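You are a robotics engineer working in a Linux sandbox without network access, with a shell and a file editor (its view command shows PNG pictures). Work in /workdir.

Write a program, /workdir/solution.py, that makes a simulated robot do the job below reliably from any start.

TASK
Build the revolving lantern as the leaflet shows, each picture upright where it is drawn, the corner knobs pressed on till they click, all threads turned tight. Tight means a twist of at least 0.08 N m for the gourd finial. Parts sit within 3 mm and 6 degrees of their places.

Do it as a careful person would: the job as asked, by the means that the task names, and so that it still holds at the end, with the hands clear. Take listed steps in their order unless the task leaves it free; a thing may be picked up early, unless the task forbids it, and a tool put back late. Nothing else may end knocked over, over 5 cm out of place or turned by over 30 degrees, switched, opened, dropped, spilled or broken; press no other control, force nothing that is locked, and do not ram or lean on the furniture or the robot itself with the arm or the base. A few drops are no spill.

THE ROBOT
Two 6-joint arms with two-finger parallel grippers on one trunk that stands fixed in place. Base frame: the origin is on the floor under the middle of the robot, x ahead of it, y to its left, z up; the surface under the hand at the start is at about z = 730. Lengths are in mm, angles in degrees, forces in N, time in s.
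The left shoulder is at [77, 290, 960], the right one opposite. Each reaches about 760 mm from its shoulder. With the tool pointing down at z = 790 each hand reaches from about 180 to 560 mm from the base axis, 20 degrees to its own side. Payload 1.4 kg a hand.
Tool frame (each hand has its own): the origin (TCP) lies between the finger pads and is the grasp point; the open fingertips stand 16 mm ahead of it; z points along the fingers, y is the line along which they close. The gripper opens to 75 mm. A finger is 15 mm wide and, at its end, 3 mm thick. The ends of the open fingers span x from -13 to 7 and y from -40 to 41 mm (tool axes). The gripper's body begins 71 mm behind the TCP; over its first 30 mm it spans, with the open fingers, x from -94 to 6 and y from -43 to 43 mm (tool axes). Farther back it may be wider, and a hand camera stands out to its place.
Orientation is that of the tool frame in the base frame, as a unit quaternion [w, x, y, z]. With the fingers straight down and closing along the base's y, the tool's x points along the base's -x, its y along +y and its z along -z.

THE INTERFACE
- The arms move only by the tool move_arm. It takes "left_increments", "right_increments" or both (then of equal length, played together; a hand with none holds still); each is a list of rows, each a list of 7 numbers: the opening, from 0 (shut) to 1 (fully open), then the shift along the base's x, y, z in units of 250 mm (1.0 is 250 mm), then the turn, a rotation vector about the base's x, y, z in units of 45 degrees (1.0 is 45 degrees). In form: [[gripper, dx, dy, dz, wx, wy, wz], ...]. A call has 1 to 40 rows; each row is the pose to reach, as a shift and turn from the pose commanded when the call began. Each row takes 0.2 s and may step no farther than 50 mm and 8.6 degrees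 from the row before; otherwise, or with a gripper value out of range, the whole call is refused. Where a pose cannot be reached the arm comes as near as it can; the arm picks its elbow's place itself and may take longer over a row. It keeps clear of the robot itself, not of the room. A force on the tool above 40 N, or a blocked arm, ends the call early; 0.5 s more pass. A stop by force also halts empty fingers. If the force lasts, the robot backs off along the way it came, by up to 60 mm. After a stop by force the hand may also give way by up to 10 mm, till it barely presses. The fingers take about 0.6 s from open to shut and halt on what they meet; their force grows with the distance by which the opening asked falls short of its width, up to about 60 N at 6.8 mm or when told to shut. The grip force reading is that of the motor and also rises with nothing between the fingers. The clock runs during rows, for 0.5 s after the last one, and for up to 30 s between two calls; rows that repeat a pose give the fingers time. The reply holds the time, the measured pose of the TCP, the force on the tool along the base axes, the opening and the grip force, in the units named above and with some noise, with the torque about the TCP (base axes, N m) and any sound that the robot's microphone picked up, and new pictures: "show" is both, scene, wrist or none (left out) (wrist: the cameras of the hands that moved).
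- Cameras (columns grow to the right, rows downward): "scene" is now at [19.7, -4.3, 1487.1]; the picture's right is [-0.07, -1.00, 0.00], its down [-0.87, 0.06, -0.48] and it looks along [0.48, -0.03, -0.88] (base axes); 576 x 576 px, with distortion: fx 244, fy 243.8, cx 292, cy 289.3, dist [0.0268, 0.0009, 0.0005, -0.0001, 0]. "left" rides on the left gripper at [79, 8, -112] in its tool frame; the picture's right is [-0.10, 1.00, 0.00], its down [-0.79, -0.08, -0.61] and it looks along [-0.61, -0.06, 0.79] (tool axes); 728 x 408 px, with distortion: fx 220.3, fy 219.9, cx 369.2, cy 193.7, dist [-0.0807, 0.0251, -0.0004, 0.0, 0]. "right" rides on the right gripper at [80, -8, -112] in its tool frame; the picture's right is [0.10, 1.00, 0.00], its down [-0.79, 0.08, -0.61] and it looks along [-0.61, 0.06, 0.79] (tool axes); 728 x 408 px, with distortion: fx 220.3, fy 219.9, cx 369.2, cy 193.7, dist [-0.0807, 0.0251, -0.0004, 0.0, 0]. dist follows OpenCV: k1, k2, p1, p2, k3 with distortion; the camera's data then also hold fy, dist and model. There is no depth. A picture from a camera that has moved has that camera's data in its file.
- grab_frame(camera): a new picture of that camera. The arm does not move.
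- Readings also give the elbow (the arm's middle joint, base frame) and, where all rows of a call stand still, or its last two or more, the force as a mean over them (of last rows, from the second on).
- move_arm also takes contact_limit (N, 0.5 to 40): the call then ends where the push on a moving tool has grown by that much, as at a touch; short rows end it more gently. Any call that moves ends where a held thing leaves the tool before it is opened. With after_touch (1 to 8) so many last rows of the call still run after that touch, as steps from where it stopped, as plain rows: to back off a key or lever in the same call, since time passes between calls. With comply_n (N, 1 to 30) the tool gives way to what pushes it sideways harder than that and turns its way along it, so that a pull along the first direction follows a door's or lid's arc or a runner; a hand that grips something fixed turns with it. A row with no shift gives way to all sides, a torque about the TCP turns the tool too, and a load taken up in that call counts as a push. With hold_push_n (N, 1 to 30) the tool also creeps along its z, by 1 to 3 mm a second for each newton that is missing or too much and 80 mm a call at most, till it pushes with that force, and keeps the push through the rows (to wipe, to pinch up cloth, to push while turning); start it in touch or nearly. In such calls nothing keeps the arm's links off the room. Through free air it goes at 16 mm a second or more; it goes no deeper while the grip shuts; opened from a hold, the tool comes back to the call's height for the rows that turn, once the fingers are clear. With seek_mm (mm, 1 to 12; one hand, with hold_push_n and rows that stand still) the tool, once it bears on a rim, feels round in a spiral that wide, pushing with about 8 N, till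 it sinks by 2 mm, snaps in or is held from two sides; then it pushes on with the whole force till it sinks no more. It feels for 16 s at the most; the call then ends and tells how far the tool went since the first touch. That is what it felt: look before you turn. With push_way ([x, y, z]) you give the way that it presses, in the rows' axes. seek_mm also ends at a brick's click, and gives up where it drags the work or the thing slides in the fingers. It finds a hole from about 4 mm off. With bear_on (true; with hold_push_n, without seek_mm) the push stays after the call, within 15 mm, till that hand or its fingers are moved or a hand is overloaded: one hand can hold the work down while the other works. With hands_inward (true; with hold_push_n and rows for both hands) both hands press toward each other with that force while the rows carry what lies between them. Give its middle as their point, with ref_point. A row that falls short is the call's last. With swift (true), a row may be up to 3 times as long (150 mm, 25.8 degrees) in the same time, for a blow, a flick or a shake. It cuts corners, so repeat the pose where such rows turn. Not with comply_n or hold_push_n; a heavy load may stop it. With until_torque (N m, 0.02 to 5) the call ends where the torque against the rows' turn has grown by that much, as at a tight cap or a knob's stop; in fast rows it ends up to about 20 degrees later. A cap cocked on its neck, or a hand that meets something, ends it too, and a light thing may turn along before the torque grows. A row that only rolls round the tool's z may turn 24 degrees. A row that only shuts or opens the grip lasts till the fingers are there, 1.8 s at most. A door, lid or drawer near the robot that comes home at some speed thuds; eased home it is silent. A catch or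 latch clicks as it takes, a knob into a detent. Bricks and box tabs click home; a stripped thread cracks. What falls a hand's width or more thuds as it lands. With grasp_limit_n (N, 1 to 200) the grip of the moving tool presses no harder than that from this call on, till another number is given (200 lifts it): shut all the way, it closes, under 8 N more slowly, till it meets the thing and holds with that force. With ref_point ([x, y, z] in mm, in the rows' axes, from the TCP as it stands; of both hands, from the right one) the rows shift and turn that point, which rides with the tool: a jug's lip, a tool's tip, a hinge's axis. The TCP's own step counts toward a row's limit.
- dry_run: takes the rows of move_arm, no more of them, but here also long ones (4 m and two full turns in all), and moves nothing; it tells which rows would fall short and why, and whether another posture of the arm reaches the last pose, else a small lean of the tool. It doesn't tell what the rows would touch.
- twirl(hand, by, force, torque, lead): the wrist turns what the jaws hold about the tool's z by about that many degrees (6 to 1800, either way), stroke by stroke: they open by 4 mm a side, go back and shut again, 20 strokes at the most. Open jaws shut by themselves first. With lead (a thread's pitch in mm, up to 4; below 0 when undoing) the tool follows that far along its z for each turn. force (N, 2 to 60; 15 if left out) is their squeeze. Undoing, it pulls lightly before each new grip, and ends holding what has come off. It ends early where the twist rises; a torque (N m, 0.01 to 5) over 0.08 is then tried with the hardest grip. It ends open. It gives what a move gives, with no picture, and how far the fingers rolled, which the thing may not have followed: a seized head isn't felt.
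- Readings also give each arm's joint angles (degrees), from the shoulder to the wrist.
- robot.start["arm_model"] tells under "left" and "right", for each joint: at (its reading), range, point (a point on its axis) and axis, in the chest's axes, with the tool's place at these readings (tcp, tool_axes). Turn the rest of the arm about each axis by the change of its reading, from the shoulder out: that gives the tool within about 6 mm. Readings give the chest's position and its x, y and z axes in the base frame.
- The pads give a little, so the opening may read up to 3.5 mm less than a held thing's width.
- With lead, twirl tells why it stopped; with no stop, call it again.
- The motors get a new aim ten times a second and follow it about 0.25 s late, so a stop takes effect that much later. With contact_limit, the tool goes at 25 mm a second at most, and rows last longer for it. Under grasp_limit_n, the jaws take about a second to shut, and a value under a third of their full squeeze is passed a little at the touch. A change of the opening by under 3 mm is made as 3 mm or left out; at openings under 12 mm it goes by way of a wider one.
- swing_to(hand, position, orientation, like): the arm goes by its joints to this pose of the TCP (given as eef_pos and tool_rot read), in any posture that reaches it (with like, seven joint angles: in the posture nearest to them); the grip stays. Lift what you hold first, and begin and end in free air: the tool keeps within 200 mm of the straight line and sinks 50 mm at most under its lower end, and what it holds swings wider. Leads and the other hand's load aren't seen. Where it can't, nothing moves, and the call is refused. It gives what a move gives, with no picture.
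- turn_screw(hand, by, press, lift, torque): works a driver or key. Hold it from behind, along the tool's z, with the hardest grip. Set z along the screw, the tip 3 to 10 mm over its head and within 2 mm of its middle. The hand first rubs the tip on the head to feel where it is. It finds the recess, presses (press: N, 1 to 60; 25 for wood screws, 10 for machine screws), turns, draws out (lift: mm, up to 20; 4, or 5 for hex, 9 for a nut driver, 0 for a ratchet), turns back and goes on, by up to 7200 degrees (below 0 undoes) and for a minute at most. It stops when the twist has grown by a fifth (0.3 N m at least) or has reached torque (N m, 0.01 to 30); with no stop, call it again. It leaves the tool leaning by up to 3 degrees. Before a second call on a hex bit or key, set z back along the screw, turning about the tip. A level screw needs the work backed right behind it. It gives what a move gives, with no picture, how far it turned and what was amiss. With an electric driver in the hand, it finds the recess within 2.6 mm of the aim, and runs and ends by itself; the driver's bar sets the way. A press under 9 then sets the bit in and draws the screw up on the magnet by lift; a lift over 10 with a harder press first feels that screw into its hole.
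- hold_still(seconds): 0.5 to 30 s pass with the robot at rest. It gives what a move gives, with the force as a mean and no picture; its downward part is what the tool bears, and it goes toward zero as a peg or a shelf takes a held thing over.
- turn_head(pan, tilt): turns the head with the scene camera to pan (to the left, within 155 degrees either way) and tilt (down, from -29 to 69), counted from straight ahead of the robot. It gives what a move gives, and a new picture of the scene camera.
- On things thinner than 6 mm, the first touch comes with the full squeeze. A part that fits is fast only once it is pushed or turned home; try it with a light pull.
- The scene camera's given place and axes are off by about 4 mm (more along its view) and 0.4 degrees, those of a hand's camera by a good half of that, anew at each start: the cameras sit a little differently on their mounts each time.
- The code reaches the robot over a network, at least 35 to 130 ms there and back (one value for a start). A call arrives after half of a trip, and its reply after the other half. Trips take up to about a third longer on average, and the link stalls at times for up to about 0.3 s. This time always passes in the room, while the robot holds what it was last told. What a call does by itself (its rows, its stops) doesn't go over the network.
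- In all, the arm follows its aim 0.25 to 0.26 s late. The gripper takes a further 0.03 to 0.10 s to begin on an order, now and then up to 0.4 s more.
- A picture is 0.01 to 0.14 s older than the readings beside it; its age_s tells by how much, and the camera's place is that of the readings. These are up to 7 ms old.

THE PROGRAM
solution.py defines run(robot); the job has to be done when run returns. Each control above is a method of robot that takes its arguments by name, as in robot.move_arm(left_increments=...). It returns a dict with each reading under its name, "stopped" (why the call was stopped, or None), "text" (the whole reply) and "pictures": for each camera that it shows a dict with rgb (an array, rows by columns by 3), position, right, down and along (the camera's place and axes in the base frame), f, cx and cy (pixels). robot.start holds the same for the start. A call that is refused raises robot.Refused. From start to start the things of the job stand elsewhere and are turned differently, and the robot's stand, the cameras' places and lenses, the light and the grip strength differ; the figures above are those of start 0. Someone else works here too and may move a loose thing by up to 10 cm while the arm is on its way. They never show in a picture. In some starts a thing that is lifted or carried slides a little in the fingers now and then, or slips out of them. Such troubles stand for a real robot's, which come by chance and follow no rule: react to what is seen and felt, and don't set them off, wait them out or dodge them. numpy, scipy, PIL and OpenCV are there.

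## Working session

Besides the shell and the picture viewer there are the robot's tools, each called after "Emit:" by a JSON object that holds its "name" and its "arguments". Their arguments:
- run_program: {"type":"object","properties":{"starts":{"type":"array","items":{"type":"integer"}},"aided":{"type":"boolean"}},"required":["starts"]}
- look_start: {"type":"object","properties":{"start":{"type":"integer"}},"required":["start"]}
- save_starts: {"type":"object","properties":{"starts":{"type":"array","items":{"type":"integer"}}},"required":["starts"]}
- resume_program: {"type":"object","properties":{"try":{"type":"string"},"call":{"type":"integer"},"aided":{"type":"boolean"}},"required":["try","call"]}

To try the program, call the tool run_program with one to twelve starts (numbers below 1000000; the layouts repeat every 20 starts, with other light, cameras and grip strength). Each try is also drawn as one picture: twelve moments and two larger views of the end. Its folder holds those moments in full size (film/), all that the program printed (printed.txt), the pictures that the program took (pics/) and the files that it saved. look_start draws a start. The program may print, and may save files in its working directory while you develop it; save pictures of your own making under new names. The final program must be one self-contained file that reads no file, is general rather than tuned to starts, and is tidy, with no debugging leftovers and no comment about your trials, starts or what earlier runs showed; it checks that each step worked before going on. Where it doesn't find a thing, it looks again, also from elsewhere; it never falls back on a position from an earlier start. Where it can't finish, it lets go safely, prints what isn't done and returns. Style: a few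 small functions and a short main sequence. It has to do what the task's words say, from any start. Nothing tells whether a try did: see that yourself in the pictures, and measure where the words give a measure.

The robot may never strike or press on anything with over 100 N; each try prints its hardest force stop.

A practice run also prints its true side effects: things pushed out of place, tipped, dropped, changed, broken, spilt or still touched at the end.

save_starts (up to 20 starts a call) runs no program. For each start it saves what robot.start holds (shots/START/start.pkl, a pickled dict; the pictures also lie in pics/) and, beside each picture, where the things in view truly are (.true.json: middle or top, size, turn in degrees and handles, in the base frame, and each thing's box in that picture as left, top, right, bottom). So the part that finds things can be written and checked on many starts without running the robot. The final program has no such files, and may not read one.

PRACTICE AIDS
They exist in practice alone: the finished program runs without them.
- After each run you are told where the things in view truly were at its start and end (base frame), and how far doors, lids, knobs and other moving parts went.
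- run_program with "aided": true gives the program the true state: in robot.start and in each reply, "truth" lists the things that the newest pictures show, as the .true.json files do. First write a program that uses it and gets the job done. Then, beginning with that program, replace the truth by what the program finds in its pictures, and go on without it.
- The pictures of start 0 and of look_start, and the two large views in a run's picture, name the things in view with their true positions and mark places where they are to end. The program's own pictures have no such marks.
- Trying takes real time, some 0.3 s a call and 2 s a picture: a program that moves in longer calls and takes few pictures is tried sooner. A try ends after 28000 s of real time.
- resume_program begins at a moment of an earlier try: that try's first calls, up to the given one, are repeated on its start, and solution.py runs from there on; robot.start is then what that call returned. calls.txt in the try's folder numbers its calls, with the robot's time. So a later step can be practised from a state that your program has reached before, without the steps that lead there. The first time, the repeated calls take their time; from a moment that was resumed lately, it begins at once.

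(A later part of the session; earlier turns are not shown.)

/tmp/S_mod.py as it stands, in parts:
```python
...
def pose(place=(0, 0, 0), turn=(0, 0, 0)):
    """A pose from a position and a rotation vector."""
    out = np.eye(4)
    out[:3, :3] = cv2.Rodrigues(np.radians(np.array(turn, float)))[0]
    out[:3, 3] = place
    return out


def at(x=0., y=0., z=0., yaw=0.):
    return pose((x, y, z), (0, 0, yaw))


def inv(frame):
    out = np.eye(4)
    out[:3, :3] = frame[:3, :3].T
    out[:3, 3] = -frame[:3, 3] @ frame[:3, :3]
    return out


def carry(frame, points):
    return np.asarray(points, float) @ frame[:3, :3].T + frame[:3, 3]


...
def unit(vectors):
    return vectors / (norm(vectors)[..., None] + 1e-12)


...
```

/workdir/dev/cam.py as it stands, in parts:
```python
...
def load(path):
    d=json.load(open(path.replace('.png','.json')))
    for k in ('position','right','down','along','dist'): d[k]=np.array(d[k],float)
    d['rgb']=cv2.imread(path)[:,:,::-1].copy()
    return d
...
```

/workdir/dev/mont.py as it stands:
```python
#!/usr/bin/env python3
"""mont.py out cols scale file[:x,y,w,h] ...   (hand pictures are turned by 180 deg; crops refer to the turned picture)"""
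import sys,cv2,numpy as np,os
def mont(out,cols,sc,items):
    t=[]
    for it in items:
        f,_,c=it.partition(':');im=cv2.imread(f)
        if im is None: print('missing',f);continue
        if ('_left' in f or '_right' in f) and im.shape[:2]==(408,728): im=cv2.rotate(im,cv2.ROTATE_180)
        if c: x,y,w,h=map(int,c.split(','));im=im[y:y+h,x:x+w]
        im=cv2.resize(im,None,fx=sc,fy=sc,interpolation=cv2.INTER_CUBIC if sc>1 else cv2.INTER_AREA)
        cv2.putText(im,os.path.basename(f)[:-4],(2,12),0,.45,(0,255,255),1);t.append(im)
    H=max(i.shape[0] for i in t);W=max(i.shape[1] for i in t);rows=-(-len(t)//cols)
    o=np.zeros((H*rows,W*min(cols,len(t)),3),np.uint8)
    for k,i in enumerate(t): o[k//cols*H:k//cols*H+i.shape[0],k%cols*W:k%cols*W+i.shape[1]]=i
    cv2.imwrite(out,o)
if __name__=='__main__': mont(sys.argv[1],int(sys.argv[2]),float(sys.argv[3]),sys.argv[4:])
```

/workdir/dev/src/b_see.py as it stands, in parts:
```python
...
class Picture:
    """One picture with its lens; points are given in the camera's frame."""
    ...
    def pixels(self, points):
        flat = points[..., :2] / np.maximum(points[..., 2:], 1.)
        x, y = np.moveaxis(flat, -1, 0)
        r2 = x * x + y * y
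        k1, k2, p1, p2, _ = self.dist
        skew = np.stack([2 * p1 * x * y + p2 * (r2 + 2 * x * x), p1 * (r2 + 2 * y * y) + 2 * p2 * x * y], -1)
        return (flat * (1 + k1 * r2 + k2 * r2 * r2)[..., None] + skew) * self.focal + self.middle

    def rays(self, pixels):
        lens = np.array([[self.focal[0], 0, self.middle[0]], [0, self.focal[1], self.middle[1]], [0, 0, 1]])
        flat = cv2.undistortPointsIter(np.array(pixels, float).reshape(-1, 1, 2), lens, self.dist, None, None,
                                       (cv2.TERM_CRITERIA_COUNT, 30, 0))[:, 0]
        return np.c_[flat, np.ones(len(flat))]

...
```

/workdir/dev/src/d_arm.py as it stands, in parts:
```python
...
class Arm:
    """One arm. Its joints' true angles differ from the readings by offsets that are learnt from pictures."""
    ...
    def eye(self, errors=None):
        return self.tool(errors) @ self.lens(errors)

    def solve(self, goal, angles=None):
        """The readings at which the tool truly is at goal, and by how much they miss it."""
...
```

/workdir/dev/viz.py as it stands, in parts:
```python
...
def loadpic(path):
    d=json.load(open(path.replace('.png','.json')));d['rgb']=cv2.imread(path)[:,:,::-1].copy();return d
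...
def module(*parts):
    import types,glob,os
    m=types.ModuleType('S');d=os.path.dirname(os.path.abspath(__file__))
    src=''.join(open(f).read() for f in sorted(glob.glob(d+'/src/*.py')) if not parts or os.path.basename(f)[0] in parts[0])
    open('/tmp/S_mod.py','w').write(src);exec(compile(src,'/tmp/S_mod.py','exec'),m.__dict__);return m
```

Emit:
{"name": "run_program", "arguments": {"starts": [0], "aided": true}}

```text
start 0: the program ran to its end; ended at 387 s after 186 calls; force stops 0; side effects: none; picture: runs/007_start0/film.png
truly, at the start (base frame, mm): lantern base middle [406.0, -85.0, 742.0], turned 6.0 degrees; bamboo post middle [246.0, 216.0, 816.0], turned -91.0 degrees; bamboo post middle [316.0, 215.0, 816.0], turned -91.0 degrees; bamboo post middle [386.0, 214.0, 816.0], turned -91.0 degrees; bamboo post middle [456.0, 213.0, 816.0], turned -91.0 degrees; red star panel middle [321.0, 325.0, 798.0], turned -91.0 degrees; yellow carp panel middle [460.0, 323.0, 798.0], turned -91.0 degrees; blue moon panel middle [251.0, 326.0, 798.0], turned -91.0 degrees; green lotus panel middle [390.0, 324.0, 798.0], turned -91.0 degrees; tin candle middle [260.0, -290.0, 749.0], turned -90.0 degrees; tin candle middle [260.0, -365.0, 749.0], turned -90.0 degrees; lantern spindle middle [260.0, -430.0, 797.0], turned -90.0 degrees; paper shadow drum middle [470.0, -300.0, 768.0], turned -90.0 degrees; foil vane wheel middle [357.0, -300.0, 744.0], turned -90.0 degrees; lantern roof middle [433.0, -445.0, 751.0], turned -90.0 degrees; corner knob middle [245.0, 158.0, 747.0], turned -91.0 degrees
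truly, at the end (base frame, mm): lantern base middle [406.0, -85.0, 742.0], turned 6.0 degrees; bamboo post middle [246.0, 216.0, 816.0], turned -91.0 degrees; bamboo post middle [316.0, 215.0, 816.0], turned -91.0 degrees; bamboo post middle [386.0, 214.0, 816.0], turned -91.0 degrees; bamboo post middle [456.0, 213.0, 816.0], turned -91.0 degrees; red star panel middle [321.0, 325.0, 798.0], turned -91.0 degrees; yellow carp panel middle [460.0, 323.0, 798.0], turned -91.0 degrees; blue moon panel middle [251.0, 326.0, 798.0], turned -91.0 degrees; green lotus panel middle [390.0, 324.0, 798.0], turned -91.0 degrees; tin candle middle [260.0, -290.0, 749.0], turned -90.0 degrees; tin candle middle [260.0, -365.0, 749.0], turned -90.0 degrees; paper shadow drum middle [470.0, -300.0, 768.0], turned -90.0 degrees; foil vane wheel middle [357.0, -300.0, 744.0], turned -90.0 degrees; lantern roof middle [433.0, -445.0, 751.0], turned -90.0 degrees; corner knob middle [245.0, 158.0, 747.0], turned -91.0 degrees; corner knob middle [315.0, 157.0, 747.0], turned -91.0 degrees
```

```bash
cd /workdir/runs; d=$(ls -d 0* | tail -1); echo $d; head -1 $d/log.txt | cut -c1-300; tail -n +2 $d/log.txt | head -45; tail -8 $d/log.txt; ls $d/pics/*.png | tr '\n' ' '
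```

```text
007_start0
['stopped', 'text', 'taken', 'truth', 'pictures']
move [-0.74 -0.95 -1.58 -0.32  0.19  0.16] [-0.45 -1.16 -0.88 -0.57 -0.75 -0.43  0.4   1.04  0.58  0.35  0.52  0.57]
  trim [-1.12 -0.32 -1.56 -0.07  0.35  0.01]
  trim [-0.34 -0.24 -1.32 -0.06  0.15 -0.04]
  trim [-0.35 -0.24 -1.32 -0.06  0.15 -0.04]
  shift [ 1.36 -0.09 -0.2   0.04 -0.71 -0.24]
  shift [ 1.2   0.36 -0.16  0.15 -0.67 -0.07]
  shift [-0.04 -0.28 -0.67 -0.01 -0.36 -0.07]
     down [ 0.38  0.26  0.13 -0.01  0.05  0.01]
     down [ 0.51  0.27  0.84  0.06 -0.11 -0.  ]
     down [ 0.05  0.03  0.08 -0.01  0.02 -0.  ]
     down [0.18 0.14 0.27 0.04 0.05 0.01]
move [ 1.44  1.23 -0.31  0.37 -0.16 -0.05] [-0.44 -1.14 -1.14 -0.68 -0.79 -0.48  0.47  1.17  0.82  0.73  0.64  0.44]
  trim [-1.96 -1.61  0.51 -0.33  0.63 -0.05]
  trim [ 0.57  0.63 -0.12  0.23  0.04 -0.06]
  trim [-0.36 -0.1   0.09  0.05  0.26 -0.06]
  shift [ 0.44 -0.59  0.1   0.4   0.64 -0.06]
  shift [-0.14  0.48  0.03  0.75  0.85 -0.06]
  shift [ 0.23  0.08  0.03  0.61  0.73 -0.06]
     down [ 0.12  0.09 -0.51  0.03 -0.04  0.  ]
     down [ 0.47  0.34  0.61  0.09 -0.12  0.  ]
     down [ 0.34  0.25  0.58 -0.03  0.04 -0.  ]
     down [-0.04 -0.03  0.3   0.03 -0.04 -0.  ]
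move [ 0.61  1.46  1.5   0.25 -0.1   0.07] [-0.44 -1.34 -1.13 -0.69 -0.63 -0.46  0.45  1.03  0.89  0.34  0.97  0.58]
  trim [ 0.72  1.17  1.56  0.16 -0.15  0.06]
  trim [ 0.88  0.87  1.61  0.06 -0.21  0.05]
  trim [-1.28 -1.15  1.4  -0.42  0.3   0.05]
  shift [-0.13 -0.49  1.35 -0.31  0.2  -0.04]
  shift [-0.11  0.41  1.22 -0.04  0.24 -0.02]
  shift [-0.41  0.13  1.2  -0.11  0.31 -0.02]
     down [-0.57 -0.53  0.16  0.09 -0.1  -0.  ]
     down [-0.11 -0.1  -0.13 -0.04  0.04 -0.  ]
     down [ 0.15  0.14  0.   -0.01  0.01  0.  ]
     down [ 0.4   0.38  0.4   0.06 -0.06 -0.  ]
move [-0.11 -0.31  1.19  0.13 -0.24 -0.07] [-0.4  -1.39 -0.89 -0.46 -0.69 -0.5   0.46  1.2   0.61  0.47  1.08  0.56]
  trim [-0.11 -0.31  1.19  0.13 -0.24 -0.07]
  trim [-0.11 -0.31  1.19  0.13 -0.24 -0.07]
  trim [-0.11 -0.31  1.19  0.13 -0.24 -0.07]
  shift [ 0.6   0.03  1.5  -0.01 -0.55  0.06]
  shift [ 0.31  0.18  1.4   0.05 -0.46  0.08]
  shift [ 0.28  0.15  1.4   0.04 -0.45  0.08]
     down [-0.25 -0.22  0.18 -0.13  0.15  0.  ]
     down [ 0.04  0.04 -0.11 -0.04  0.05  0.  ]
     down [-0.09 -0.08  0.2  -0.    0.01  0.  ]
     down [-0.15 -0.13 -0.14  0.05 -0.06 -0.  ]
move [ 0.3   0.2   0.11 -0.09  0.08 -0.13] [-0.38 -1.39 -1.16 -0.49 -0.92 -0.76  0.46  1.16  0.65  0.82  0.96  0.52]
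     down [ 0.39  0.53  0.6   0.02 -0.02  0.03]
75 75.0
55 55.0
38 38.0
18 18.0
8 8.0
0 0.0
real 254.1860785484314 cpu 1.725737683
007_start0/pics/000_left.png 007_start0/pics/000_right.png 007_start0/pics/000_scene.png 007_start0/pics/005_left.png 007_start0/pics/200_right.png 007_start0/pics/202_right.png 007_start0/pics/204_right.png 007_start0/pics/207_right.png 007_start0/pics/209_right.png 007_start0/pics/211_right.png 007_start0/pics/218_left.png 007_start0/pics/220_left.png 007_start0/pics/222_left.png 007_start0/pics/224_left.png 
```

```bash
cd /workdir/runs/007_start0/pics; /workdir/dev/mont.py /tmp/a.png 2 1 218_left.png 220_left.png 207_right.png 211_right.png
```

```text
(no output)
```

View /tmp/a.png

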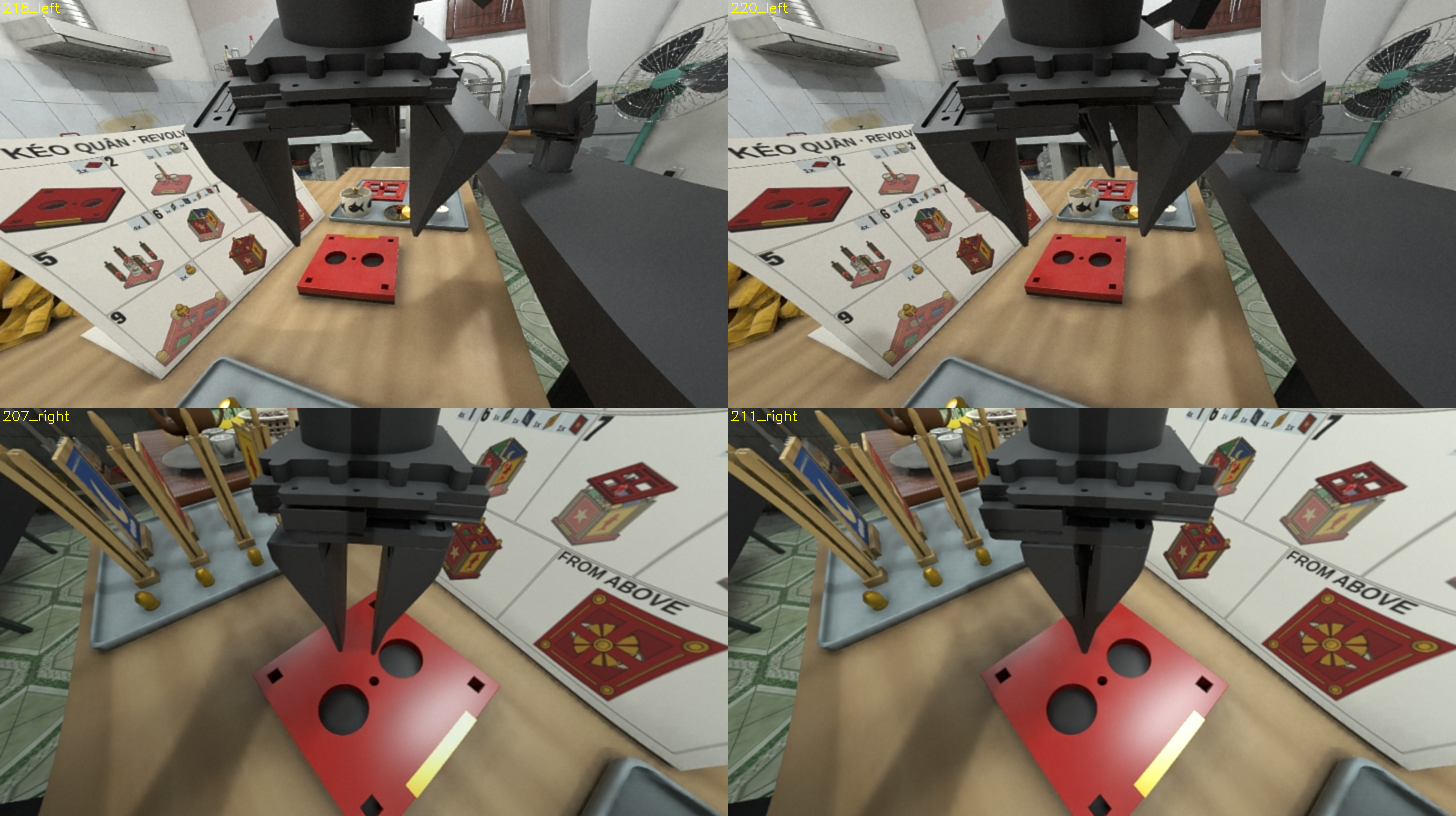

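```bash
cd /workdir/runs/007_start0/pics; /workdir/dev/mont.py /tmp/a.png 2 2 200_right.png:180,60,370,200 207_right.png:180,60,370,200 220_left.png:300,90,150,110 222_left.png:300,90,150,110; python3 -c "
import cv2,numpy as np
im=cv2.imread('/tmp/a.png');im=(255*(im/255.)**.55).astype('u1');cv2.imwrite('/tmp/a.png',im[:620])"
```

```text
(no output)
```

View /tmp/a.png

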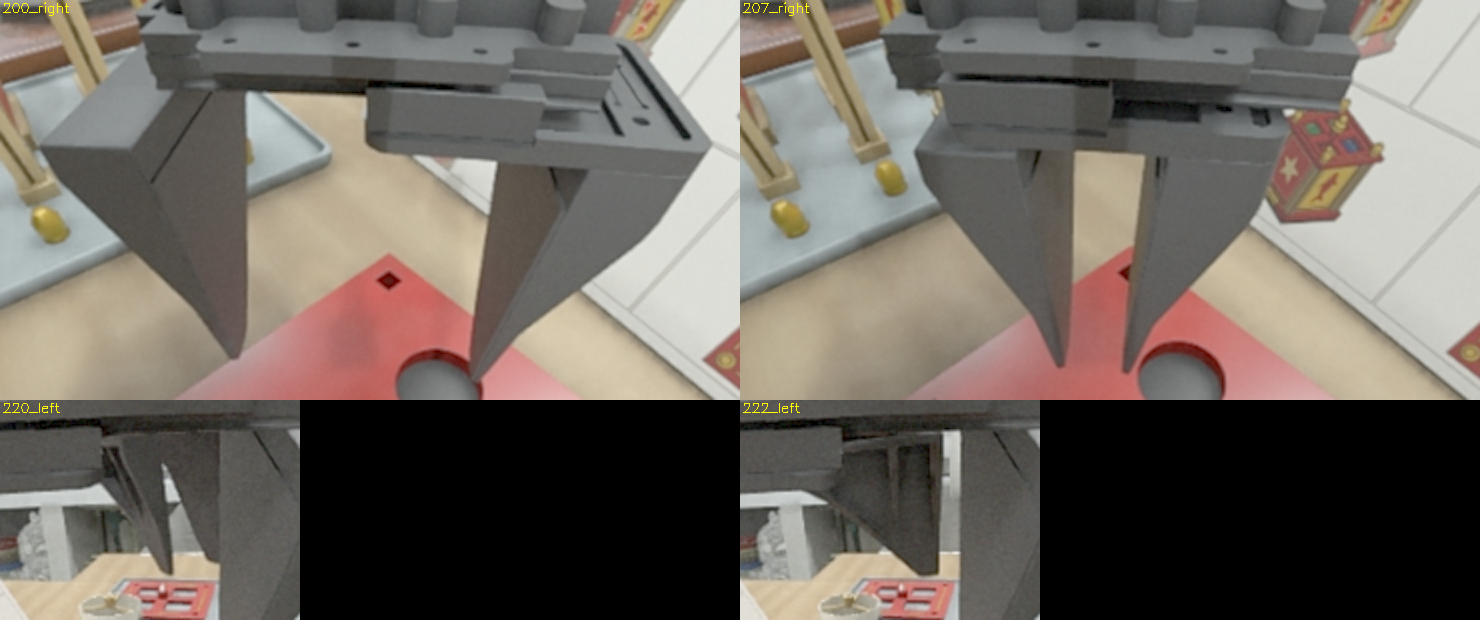

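```bash
cd /workdir/dev; cat > t9.py <<'E'
from viz import *
import pickle
S=module('abcd');np.set_printoptions(precision=2,suppress=True,linewidth=200)
class Rb: start=pickle.load(open('../shots/0/start.pkl','rb'))
a=S.Arm(Rb,'right');pic=S.Picture(loadpic('../runs/007_start0/pics/200_right.png'))
def ray(u): return a.mount[:3,:3]@pic.rays([[727-u[0]+.25,407-u[1]+.25]])[0]
for n,u1,u2,s in (('tipL',(298.5,239),(340.5,243),1),('tipR',(417,250),(373.5,246.5),-1),('outL',(200,134),(268.5,135),1),('inL',(256.5,151.5),(321,153),1),('outR',(535,133),(453,126),-1)):
    A=np.zeros((3,3));b=np.zeros(3)
    for u,w in((u1,75),(u2,18)):
        r=S.unit(ray(u));M=np.eye(3)-np.outer(r,r);A+=M;b+=M@(a.mount[:3,3]-[0,s*w/2,0])
    print(n,np.linalg.solve(A,b))
o=a.mount[:3,3]
for u in ((303,106),(303,227),(303,170)):
    r=ray(u);print('far edge',o+r*(37.5-o[1])/r[1])
for u in ((501.5,180),(535,133),(488,82),(272,210),(250,75),(363,125)):
    r=ray(u);print('at x=6',o+r*(6-o[0])/r[0])
E
python3 t9.py
```

```text
tipL [ 7.78  2.95 14.19]
tipR [ 7.56 -0.85 15.48]
outL [ 10.98  24.48 -66.5 ]
inL [  6.06   6.91 -55.49]
outR [  7.67 -23.61 -72.21]
far edge [-42.83  37.5  -51.61]
far edge [ 1.97 37.5   7.82]
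far edge [-20.92  37.5  -21.57]
at x=6 [  6.   -61.8  -48.28]
at x=6 [  6.   -62.39 -71.21]
at x=6 [  6.   -38.96 -86.5 ]
at x=6 [  6.    50.67 -13.63]
at x=6 [  6.    35.6  -85.81]
at x=6 [  6.    -1.42 -69.49]
```

```bash
cd /workdir/dev; cat > t10.py <<'E'
from viz import *
import pickle
S=module('abcd');np.set_printoptions(precision=1,suppress=True,linewidth=200)
class Rb: start=pickle.load(open('../shots/0/start.pkl','rb'))
L=S.Arm(Rb,'left');R=S.Arm(Rb,'right');at=S.at
def tp(p,roll=0): return S.pose(turn=(roll,0,0))@S.pose(turn=(0,-p,0))@S.DOWN
def ok(a,g): return a.solve(g)[1]<.5
for pitch in (25,35,45):
  print('panels pitch',pitch)
  for x in (250,300,350,380,410,430):
    row=''
    for y in range(-140,121,20):
        h=np.degrees(np.arctan2(y-300,x-60));best=0
        for d in (-15,0,15):
            B=at(x,y,0,h+45+d)
            n=sum(all(ok(L,B@at(yaw=yw)@at(0,s*60,z)@tp(pitch)) for z in (1005,865)) for yw in (0,-90) for s in(-1,1));best=max(best,n)
        row+=f' {best}'
    print(x,row)
print('finial: reachable roll span (x10 deg) at z=935')
for x in (250,300,350,380,410,430):
    print(x,[sum(ok(R,at(x,y,935,yw)@S.DOWN) for yw in range(-180,180,10)) for y in range(-140,121,20)])
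print('far panel')
for P in ((606,321),(602,406),(567,322)):
  for pitch in (0,20,35,45):
    out=[]
    for yaw in (90,-90):
      for dy in (-25,0,25):
        out.append(next((l for l in range(0,25) if ok(L,at(P[0],P[1]+dy,845)@S.pose(turn=(0,-l,0))@at(yaw=yaw)@tp(pitch))),None))
    print(P,pitch,out)
E
timeout 500 python3 t10.py
```

```text
panels pitch 25
250  2 3 3 4 4 4 4 4 4 4 4 4 4 4
300  2 2 3 3 4 4 4 4 4 4 4 4 4 4
350  2 2 2 2 3 3 4 4 4 4 4 4 4 4
380  0 2 2 2 2 2 3 3 4 4 4 4 4 4
410  0 0 2 2 2 2 2 3 3 4 4 4 4 4
430  0 0 0 2 2 2 2 2 3 3 3 4 4 4
panels pitch 35
250  3 4 4 4 4 4 4 4 4 4 4 4 4 4
300  3 3 4 4 4 4 4 4 4 4 4 4 4 4
350  2 2 3 3 4 4 4 4 4 4 4 4 4 4
380  2 2 2 3 3 4 4 4 4 4 4 4 4 4
410  2 2 2 2 3 3 4 4 4 4 4 4 4 4
430  1 2 2 2 2 3 3 3 4 4 4 4 4 4
panels pitch 45
250  4 4 4 4 4 4 4 4 4 4 4 4 4 4
300  4 4 4 4 4 4 4 4 4 4 4 4 4 4
350  3 3 4 4 4 4 4 4 4 4 4 4 4 4
380  3 3 3 4 4 4 4 4 4 4 4 4 4 4
410  2 3 3 3 4 4 4 4 4 4 4 4 4 4
430  2 2 3 3 3 4 4 4 4 4 4 4 4 4
finial: reachable roll span (x10 deg) at z=935
250 [np.int64(25), np.int64(25), np.int64(24), np.int64(25), np.int64(25), np.int64(24), np.int64(24), np.int64(24), np.int64(25), np.int64(25), np.int64(24), np.int64(19), np.int64(12), np.int64(6)]
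300 [np.int64(24), np.int64(24), np.int64(25), np.int64(24), np.int64(24), np.int64(24), np.int64(25), np.int64(24), np.int64(24), np.int64(24), np.int64(15), np.int64(10), np.int64(5), np.int64(1)]
350 [np.int64(25), np.int64(24), np.int64(24), np.int64(24), np.int64(25), np.int64(24), np.int64(24), np.int64(24), np.int64(15), np.int64(11), np.int64(7), np.int64(2), np.int64(0), np.int64(0)]
380 [np.int64(24), np.int64(25), np.int64(24), np.int64(24), np.int64(24), np.int64(24), np.int64(19), np.int64(13), np.int64(8), np.int64(5), np.int64(1), np.int64(0), np.int64(0), np.int64(0)]
410 [np.int64(24), np.int64(24), np.int64(25), np.int64(24), np.int64(20), np.int64(14), np.int64(10), np.int64(7), np.int64(3), np.int64(0), np.int64(0), np.int64(0), np.int64(0), np.int64(0)]
430 [np.int64(24), np.int64(24), np.int64(24), np.int64(17), np.int64(12), np.int64(8), np.int64(6), np.int64(3), np.int64(0), np.int64(0), np.int64(0), np.int64(0), np.int64(0), np.int64(0)]
far panel
(606, 321) 0 [7, 8, 9, 7, 7, 7]
(606, 321) 20 [7, 7, 7, 7, 8, 9]
(606, 321) 35 [9, 8, 7, 9, 10, 12]
(606, 321) 45 [12, 10, 8, 11, 13, 16]
(602, 406) 0 [9, 11, 13, 6, 7, 8]
(602, 406) 20 [6, 7, 8, 9, 11, 13]
(602, 406) 35 [5, 5, 5, 14, 16, None]
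(602, 406) 45 [5, 5, 4, None, None, None]
(567, 322) 0 [0, 0, 0, 0, 0, 0]
(567, 322) 20 [0, 0, 0, 0, 0, 1]
(567, 322) 35 [1, 0, 0, 1, 2, 4]
(567, 322) 45 [3, 1, 0, 3, 5, 8]
```

```bash
cd /workdir/dev; cat > t11.py <<'E'
from viz import *
import pickle
S=module('abcd');np.set_printoptions(precision=2,suppress=True,linewidth=200)
for s in range(20):
    st=pickle.load(open(f'../shots/{s}/start.pkl','rb'))
    T={t['name']:t for c in('scene','left','right') for t in json.load(open(f'../shots/{s}/pics/000_{c}.true.json'))['things']}
    p=S.Picture(st['pictures']['scene'])
    def col(X):
        u=p.pixels(S.carry(S.inv(p.eye),X)).round().astype(int);return np.median(p.rgb[u[1]-1:u[1]+2,u[0]-1:u[0]+2].reshape(-1,3),0)
    w=np.array(T['foil vane wheel']['centre']);f=lambda c:f'{c[1]:3.0f} {c[0]/c[1]:.2f} {c[2]/c[1]:.2f}'
    g=[np.median(st['pictures'][n]['rgb'][300:400,310:420].reshape(-1,3),0) for n in('left','right')]
    g=[st['pictures'][n]['rgb'][300:400,310:420].reshape(-1,3).mean(0) for n in('left','right')]
    print(s,'tray',f(col(w+[-50,0,-8])),'| stand',f(col([60,0,730])),'| all',f(p.rgb.mean((0,1))),'| grip',f(g[0]),'|',f(g[1]))
E
python3 t11.py
```

```text
0 tray 107 0.93 0.99 | stand  59 0.98 1.00 | all  93 1.01 0.91 | grip  42 0.98 0.98 |  44 0.95 0.99
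1 tray 130 0.92 1.01 | stand  76 0.97 1.01 | all 119 1.00 0.91 | grip  46 0.98 0.98 |  49 1.00 0.97
2 tray 134 0.93 0.99 | stand  57 0.98 1.02 | all  96 1.01 0.91 | grip  43 1.05 0.94 |  35 1.02 0.95
3 tray 151 0.96 1.01 | stand  65 0.98 1.05 | all 108 1.02 0.95 | grip  47 0.96 1.01 |  49 0.93 1.04
4 tray 178 0.96 0.99 | stand  71 1.00 1.01 | all 125 1.02 0.91 | grip  56 0.90 1.03 |  45 1.02 0.96
5 tray 173 0.82 1.08 | stand  71 0.86 1.11 | all 112 0.91 1.00 | grip  42 1.00 0.98 |  41 1.00 0.97
6 tray 144 0.97 0.95 | stand  77 1.03 0.97 | all 126 1.05 0.88 | grip  45 1.00 0.94 |  43 0.98 0.98
7 tray 138 0.91 1.03 | stand  69 0.96 1.06 | all 111 1.02 0.92 | grip  48 1.01 0.99 |  40 0.96 1.00
8 tray 114 0.90 1.04 | stand  72 0.96 1.06 | all 110 1.00 0.95 | grip  35 1.03 0.97 |  42 1.00 0.99
9 tray 162 0.99 0.98 | stand  71 1.04 1.00 | all 117 1.06 0.90 | grip  59 0.89 1.05 |  47 1.01 0.99
10 tray 149 0.96 0.98 | stand  65 1.02 0.98 | all 109 1.06 0.87 | grip  52 0.99 0.98 |  48 1.03 0.96
11 tray 175 0.96 0.98 | stand  66 1.00 0.98 | all 122 1.04 0.90 | grip  51 1.04 0.97 |  34 1.03 0.97
12 tray 160 0.94 1.01 | stand  73 0.99 1.03 | all 118 1.01 0.91 | grip  43 1.01 0.97 |  38 1.00 0.96
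13 tray 127 0.90 0.99 | stand  70 0.93 1.01 | all 107 1.00 0.90 | grip  48 1.04 0.94 |  45 1.02 0.95
14 tray 151 0.97 0.97 | stand  68 1.03 0.99 | all 111 1.06 0.88 | grip  42 1.02 0.96 |  45 1.01 0.95
15 tray 150 0.99 0.94 | stand  62 1.03 0.95 | all 107 1.06 0.87 | grip  42 1.03 0.96 |  43 0.95 0.99
16 tray 134 1.02 0.98 | stand  63 1.10 0.97 | all 109 1.10 0.88 | grip  43 1.03 0.97 |  44 1.01 0.98
17 tray 156 0.92 1.01 | stand  63 0.97 1.03 | all 117 0.99 0.92 | grip  44 0.98 0.98 |  35 1.01 0.96
18 tray 144 0.93 0.98 | stand  59 0.95 1.05 | all  98 1.01 0.93 | grip  52 0.94 1.01 |  36 0.93 1.04
19 tray 146 0.95 0.99 | stand  68 0.97 1.04 | all 115 1.00 0.93 | grip  37 0.94 1.01 |  40 1.00 1.01
```

```bash
cd /workdir; ls; ls dev dev/src runs; cat dev/build.sh; cat dev/devhook.py
```

```text
__pycache__
dev
pics
runs
shots
solution.py
start0
tab.py
dev:
build.sh
calib.pkl
calib1.0.pkl
calib1.6.pkl
calib2.2.pkl
cam.py
devhook.py
kin.py
lib0.py
meas.py
mont.py
plot.py
src
t1.py
t10.py
t11.py
t2.py
t3.py
t4.py
t5.py
t6.py
t7.py
t8.py
t9.py
viz.py
x1.py

dev/src:
a_geom.py
b_see.py
c_parts.py
d_arm.py

runs:
002_start1
003_start0
004_start0
005_start0
005_start1
005_start2
006_start0
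006_start1
006_start19
007_start0
#!/bin/bash
# build.sh parts-glob main.py [watchdog seconds]
cd /workdir/dev; { cat src/$1*.py; [ -n "$2" ] && cat $2; echo; echo "WATCH = ${3:-900}"; cat devhook.py; } > ../solution.py; python3 -m py_compile ../solution.py


# ================= development hooks =================
import os as _os, threading as _th, pickle as _pk, traceback as _tb, time as _time
np.set_printoptions(precision=2, suppress=True, linewidth=220)
_LOG = open('log.txt', 'w')
def log(*a):
    print(*a, file=_LOG, flush=True)
def _bark():
    log('WATCHDOG'); _os._exit(3)
_t = _th.Timer(WATCH, _bark); _t.daemon = True; _t.start()
_run = run
def run(robot):
    t0 = _time.time()
    try:
        _run(robot)
    except Exception:
        log(_tb.format_exc()); print(_tb.format_exc()[-500:])
    log('real', _time.time() - t0, 'cpu', _time.process_time())
```

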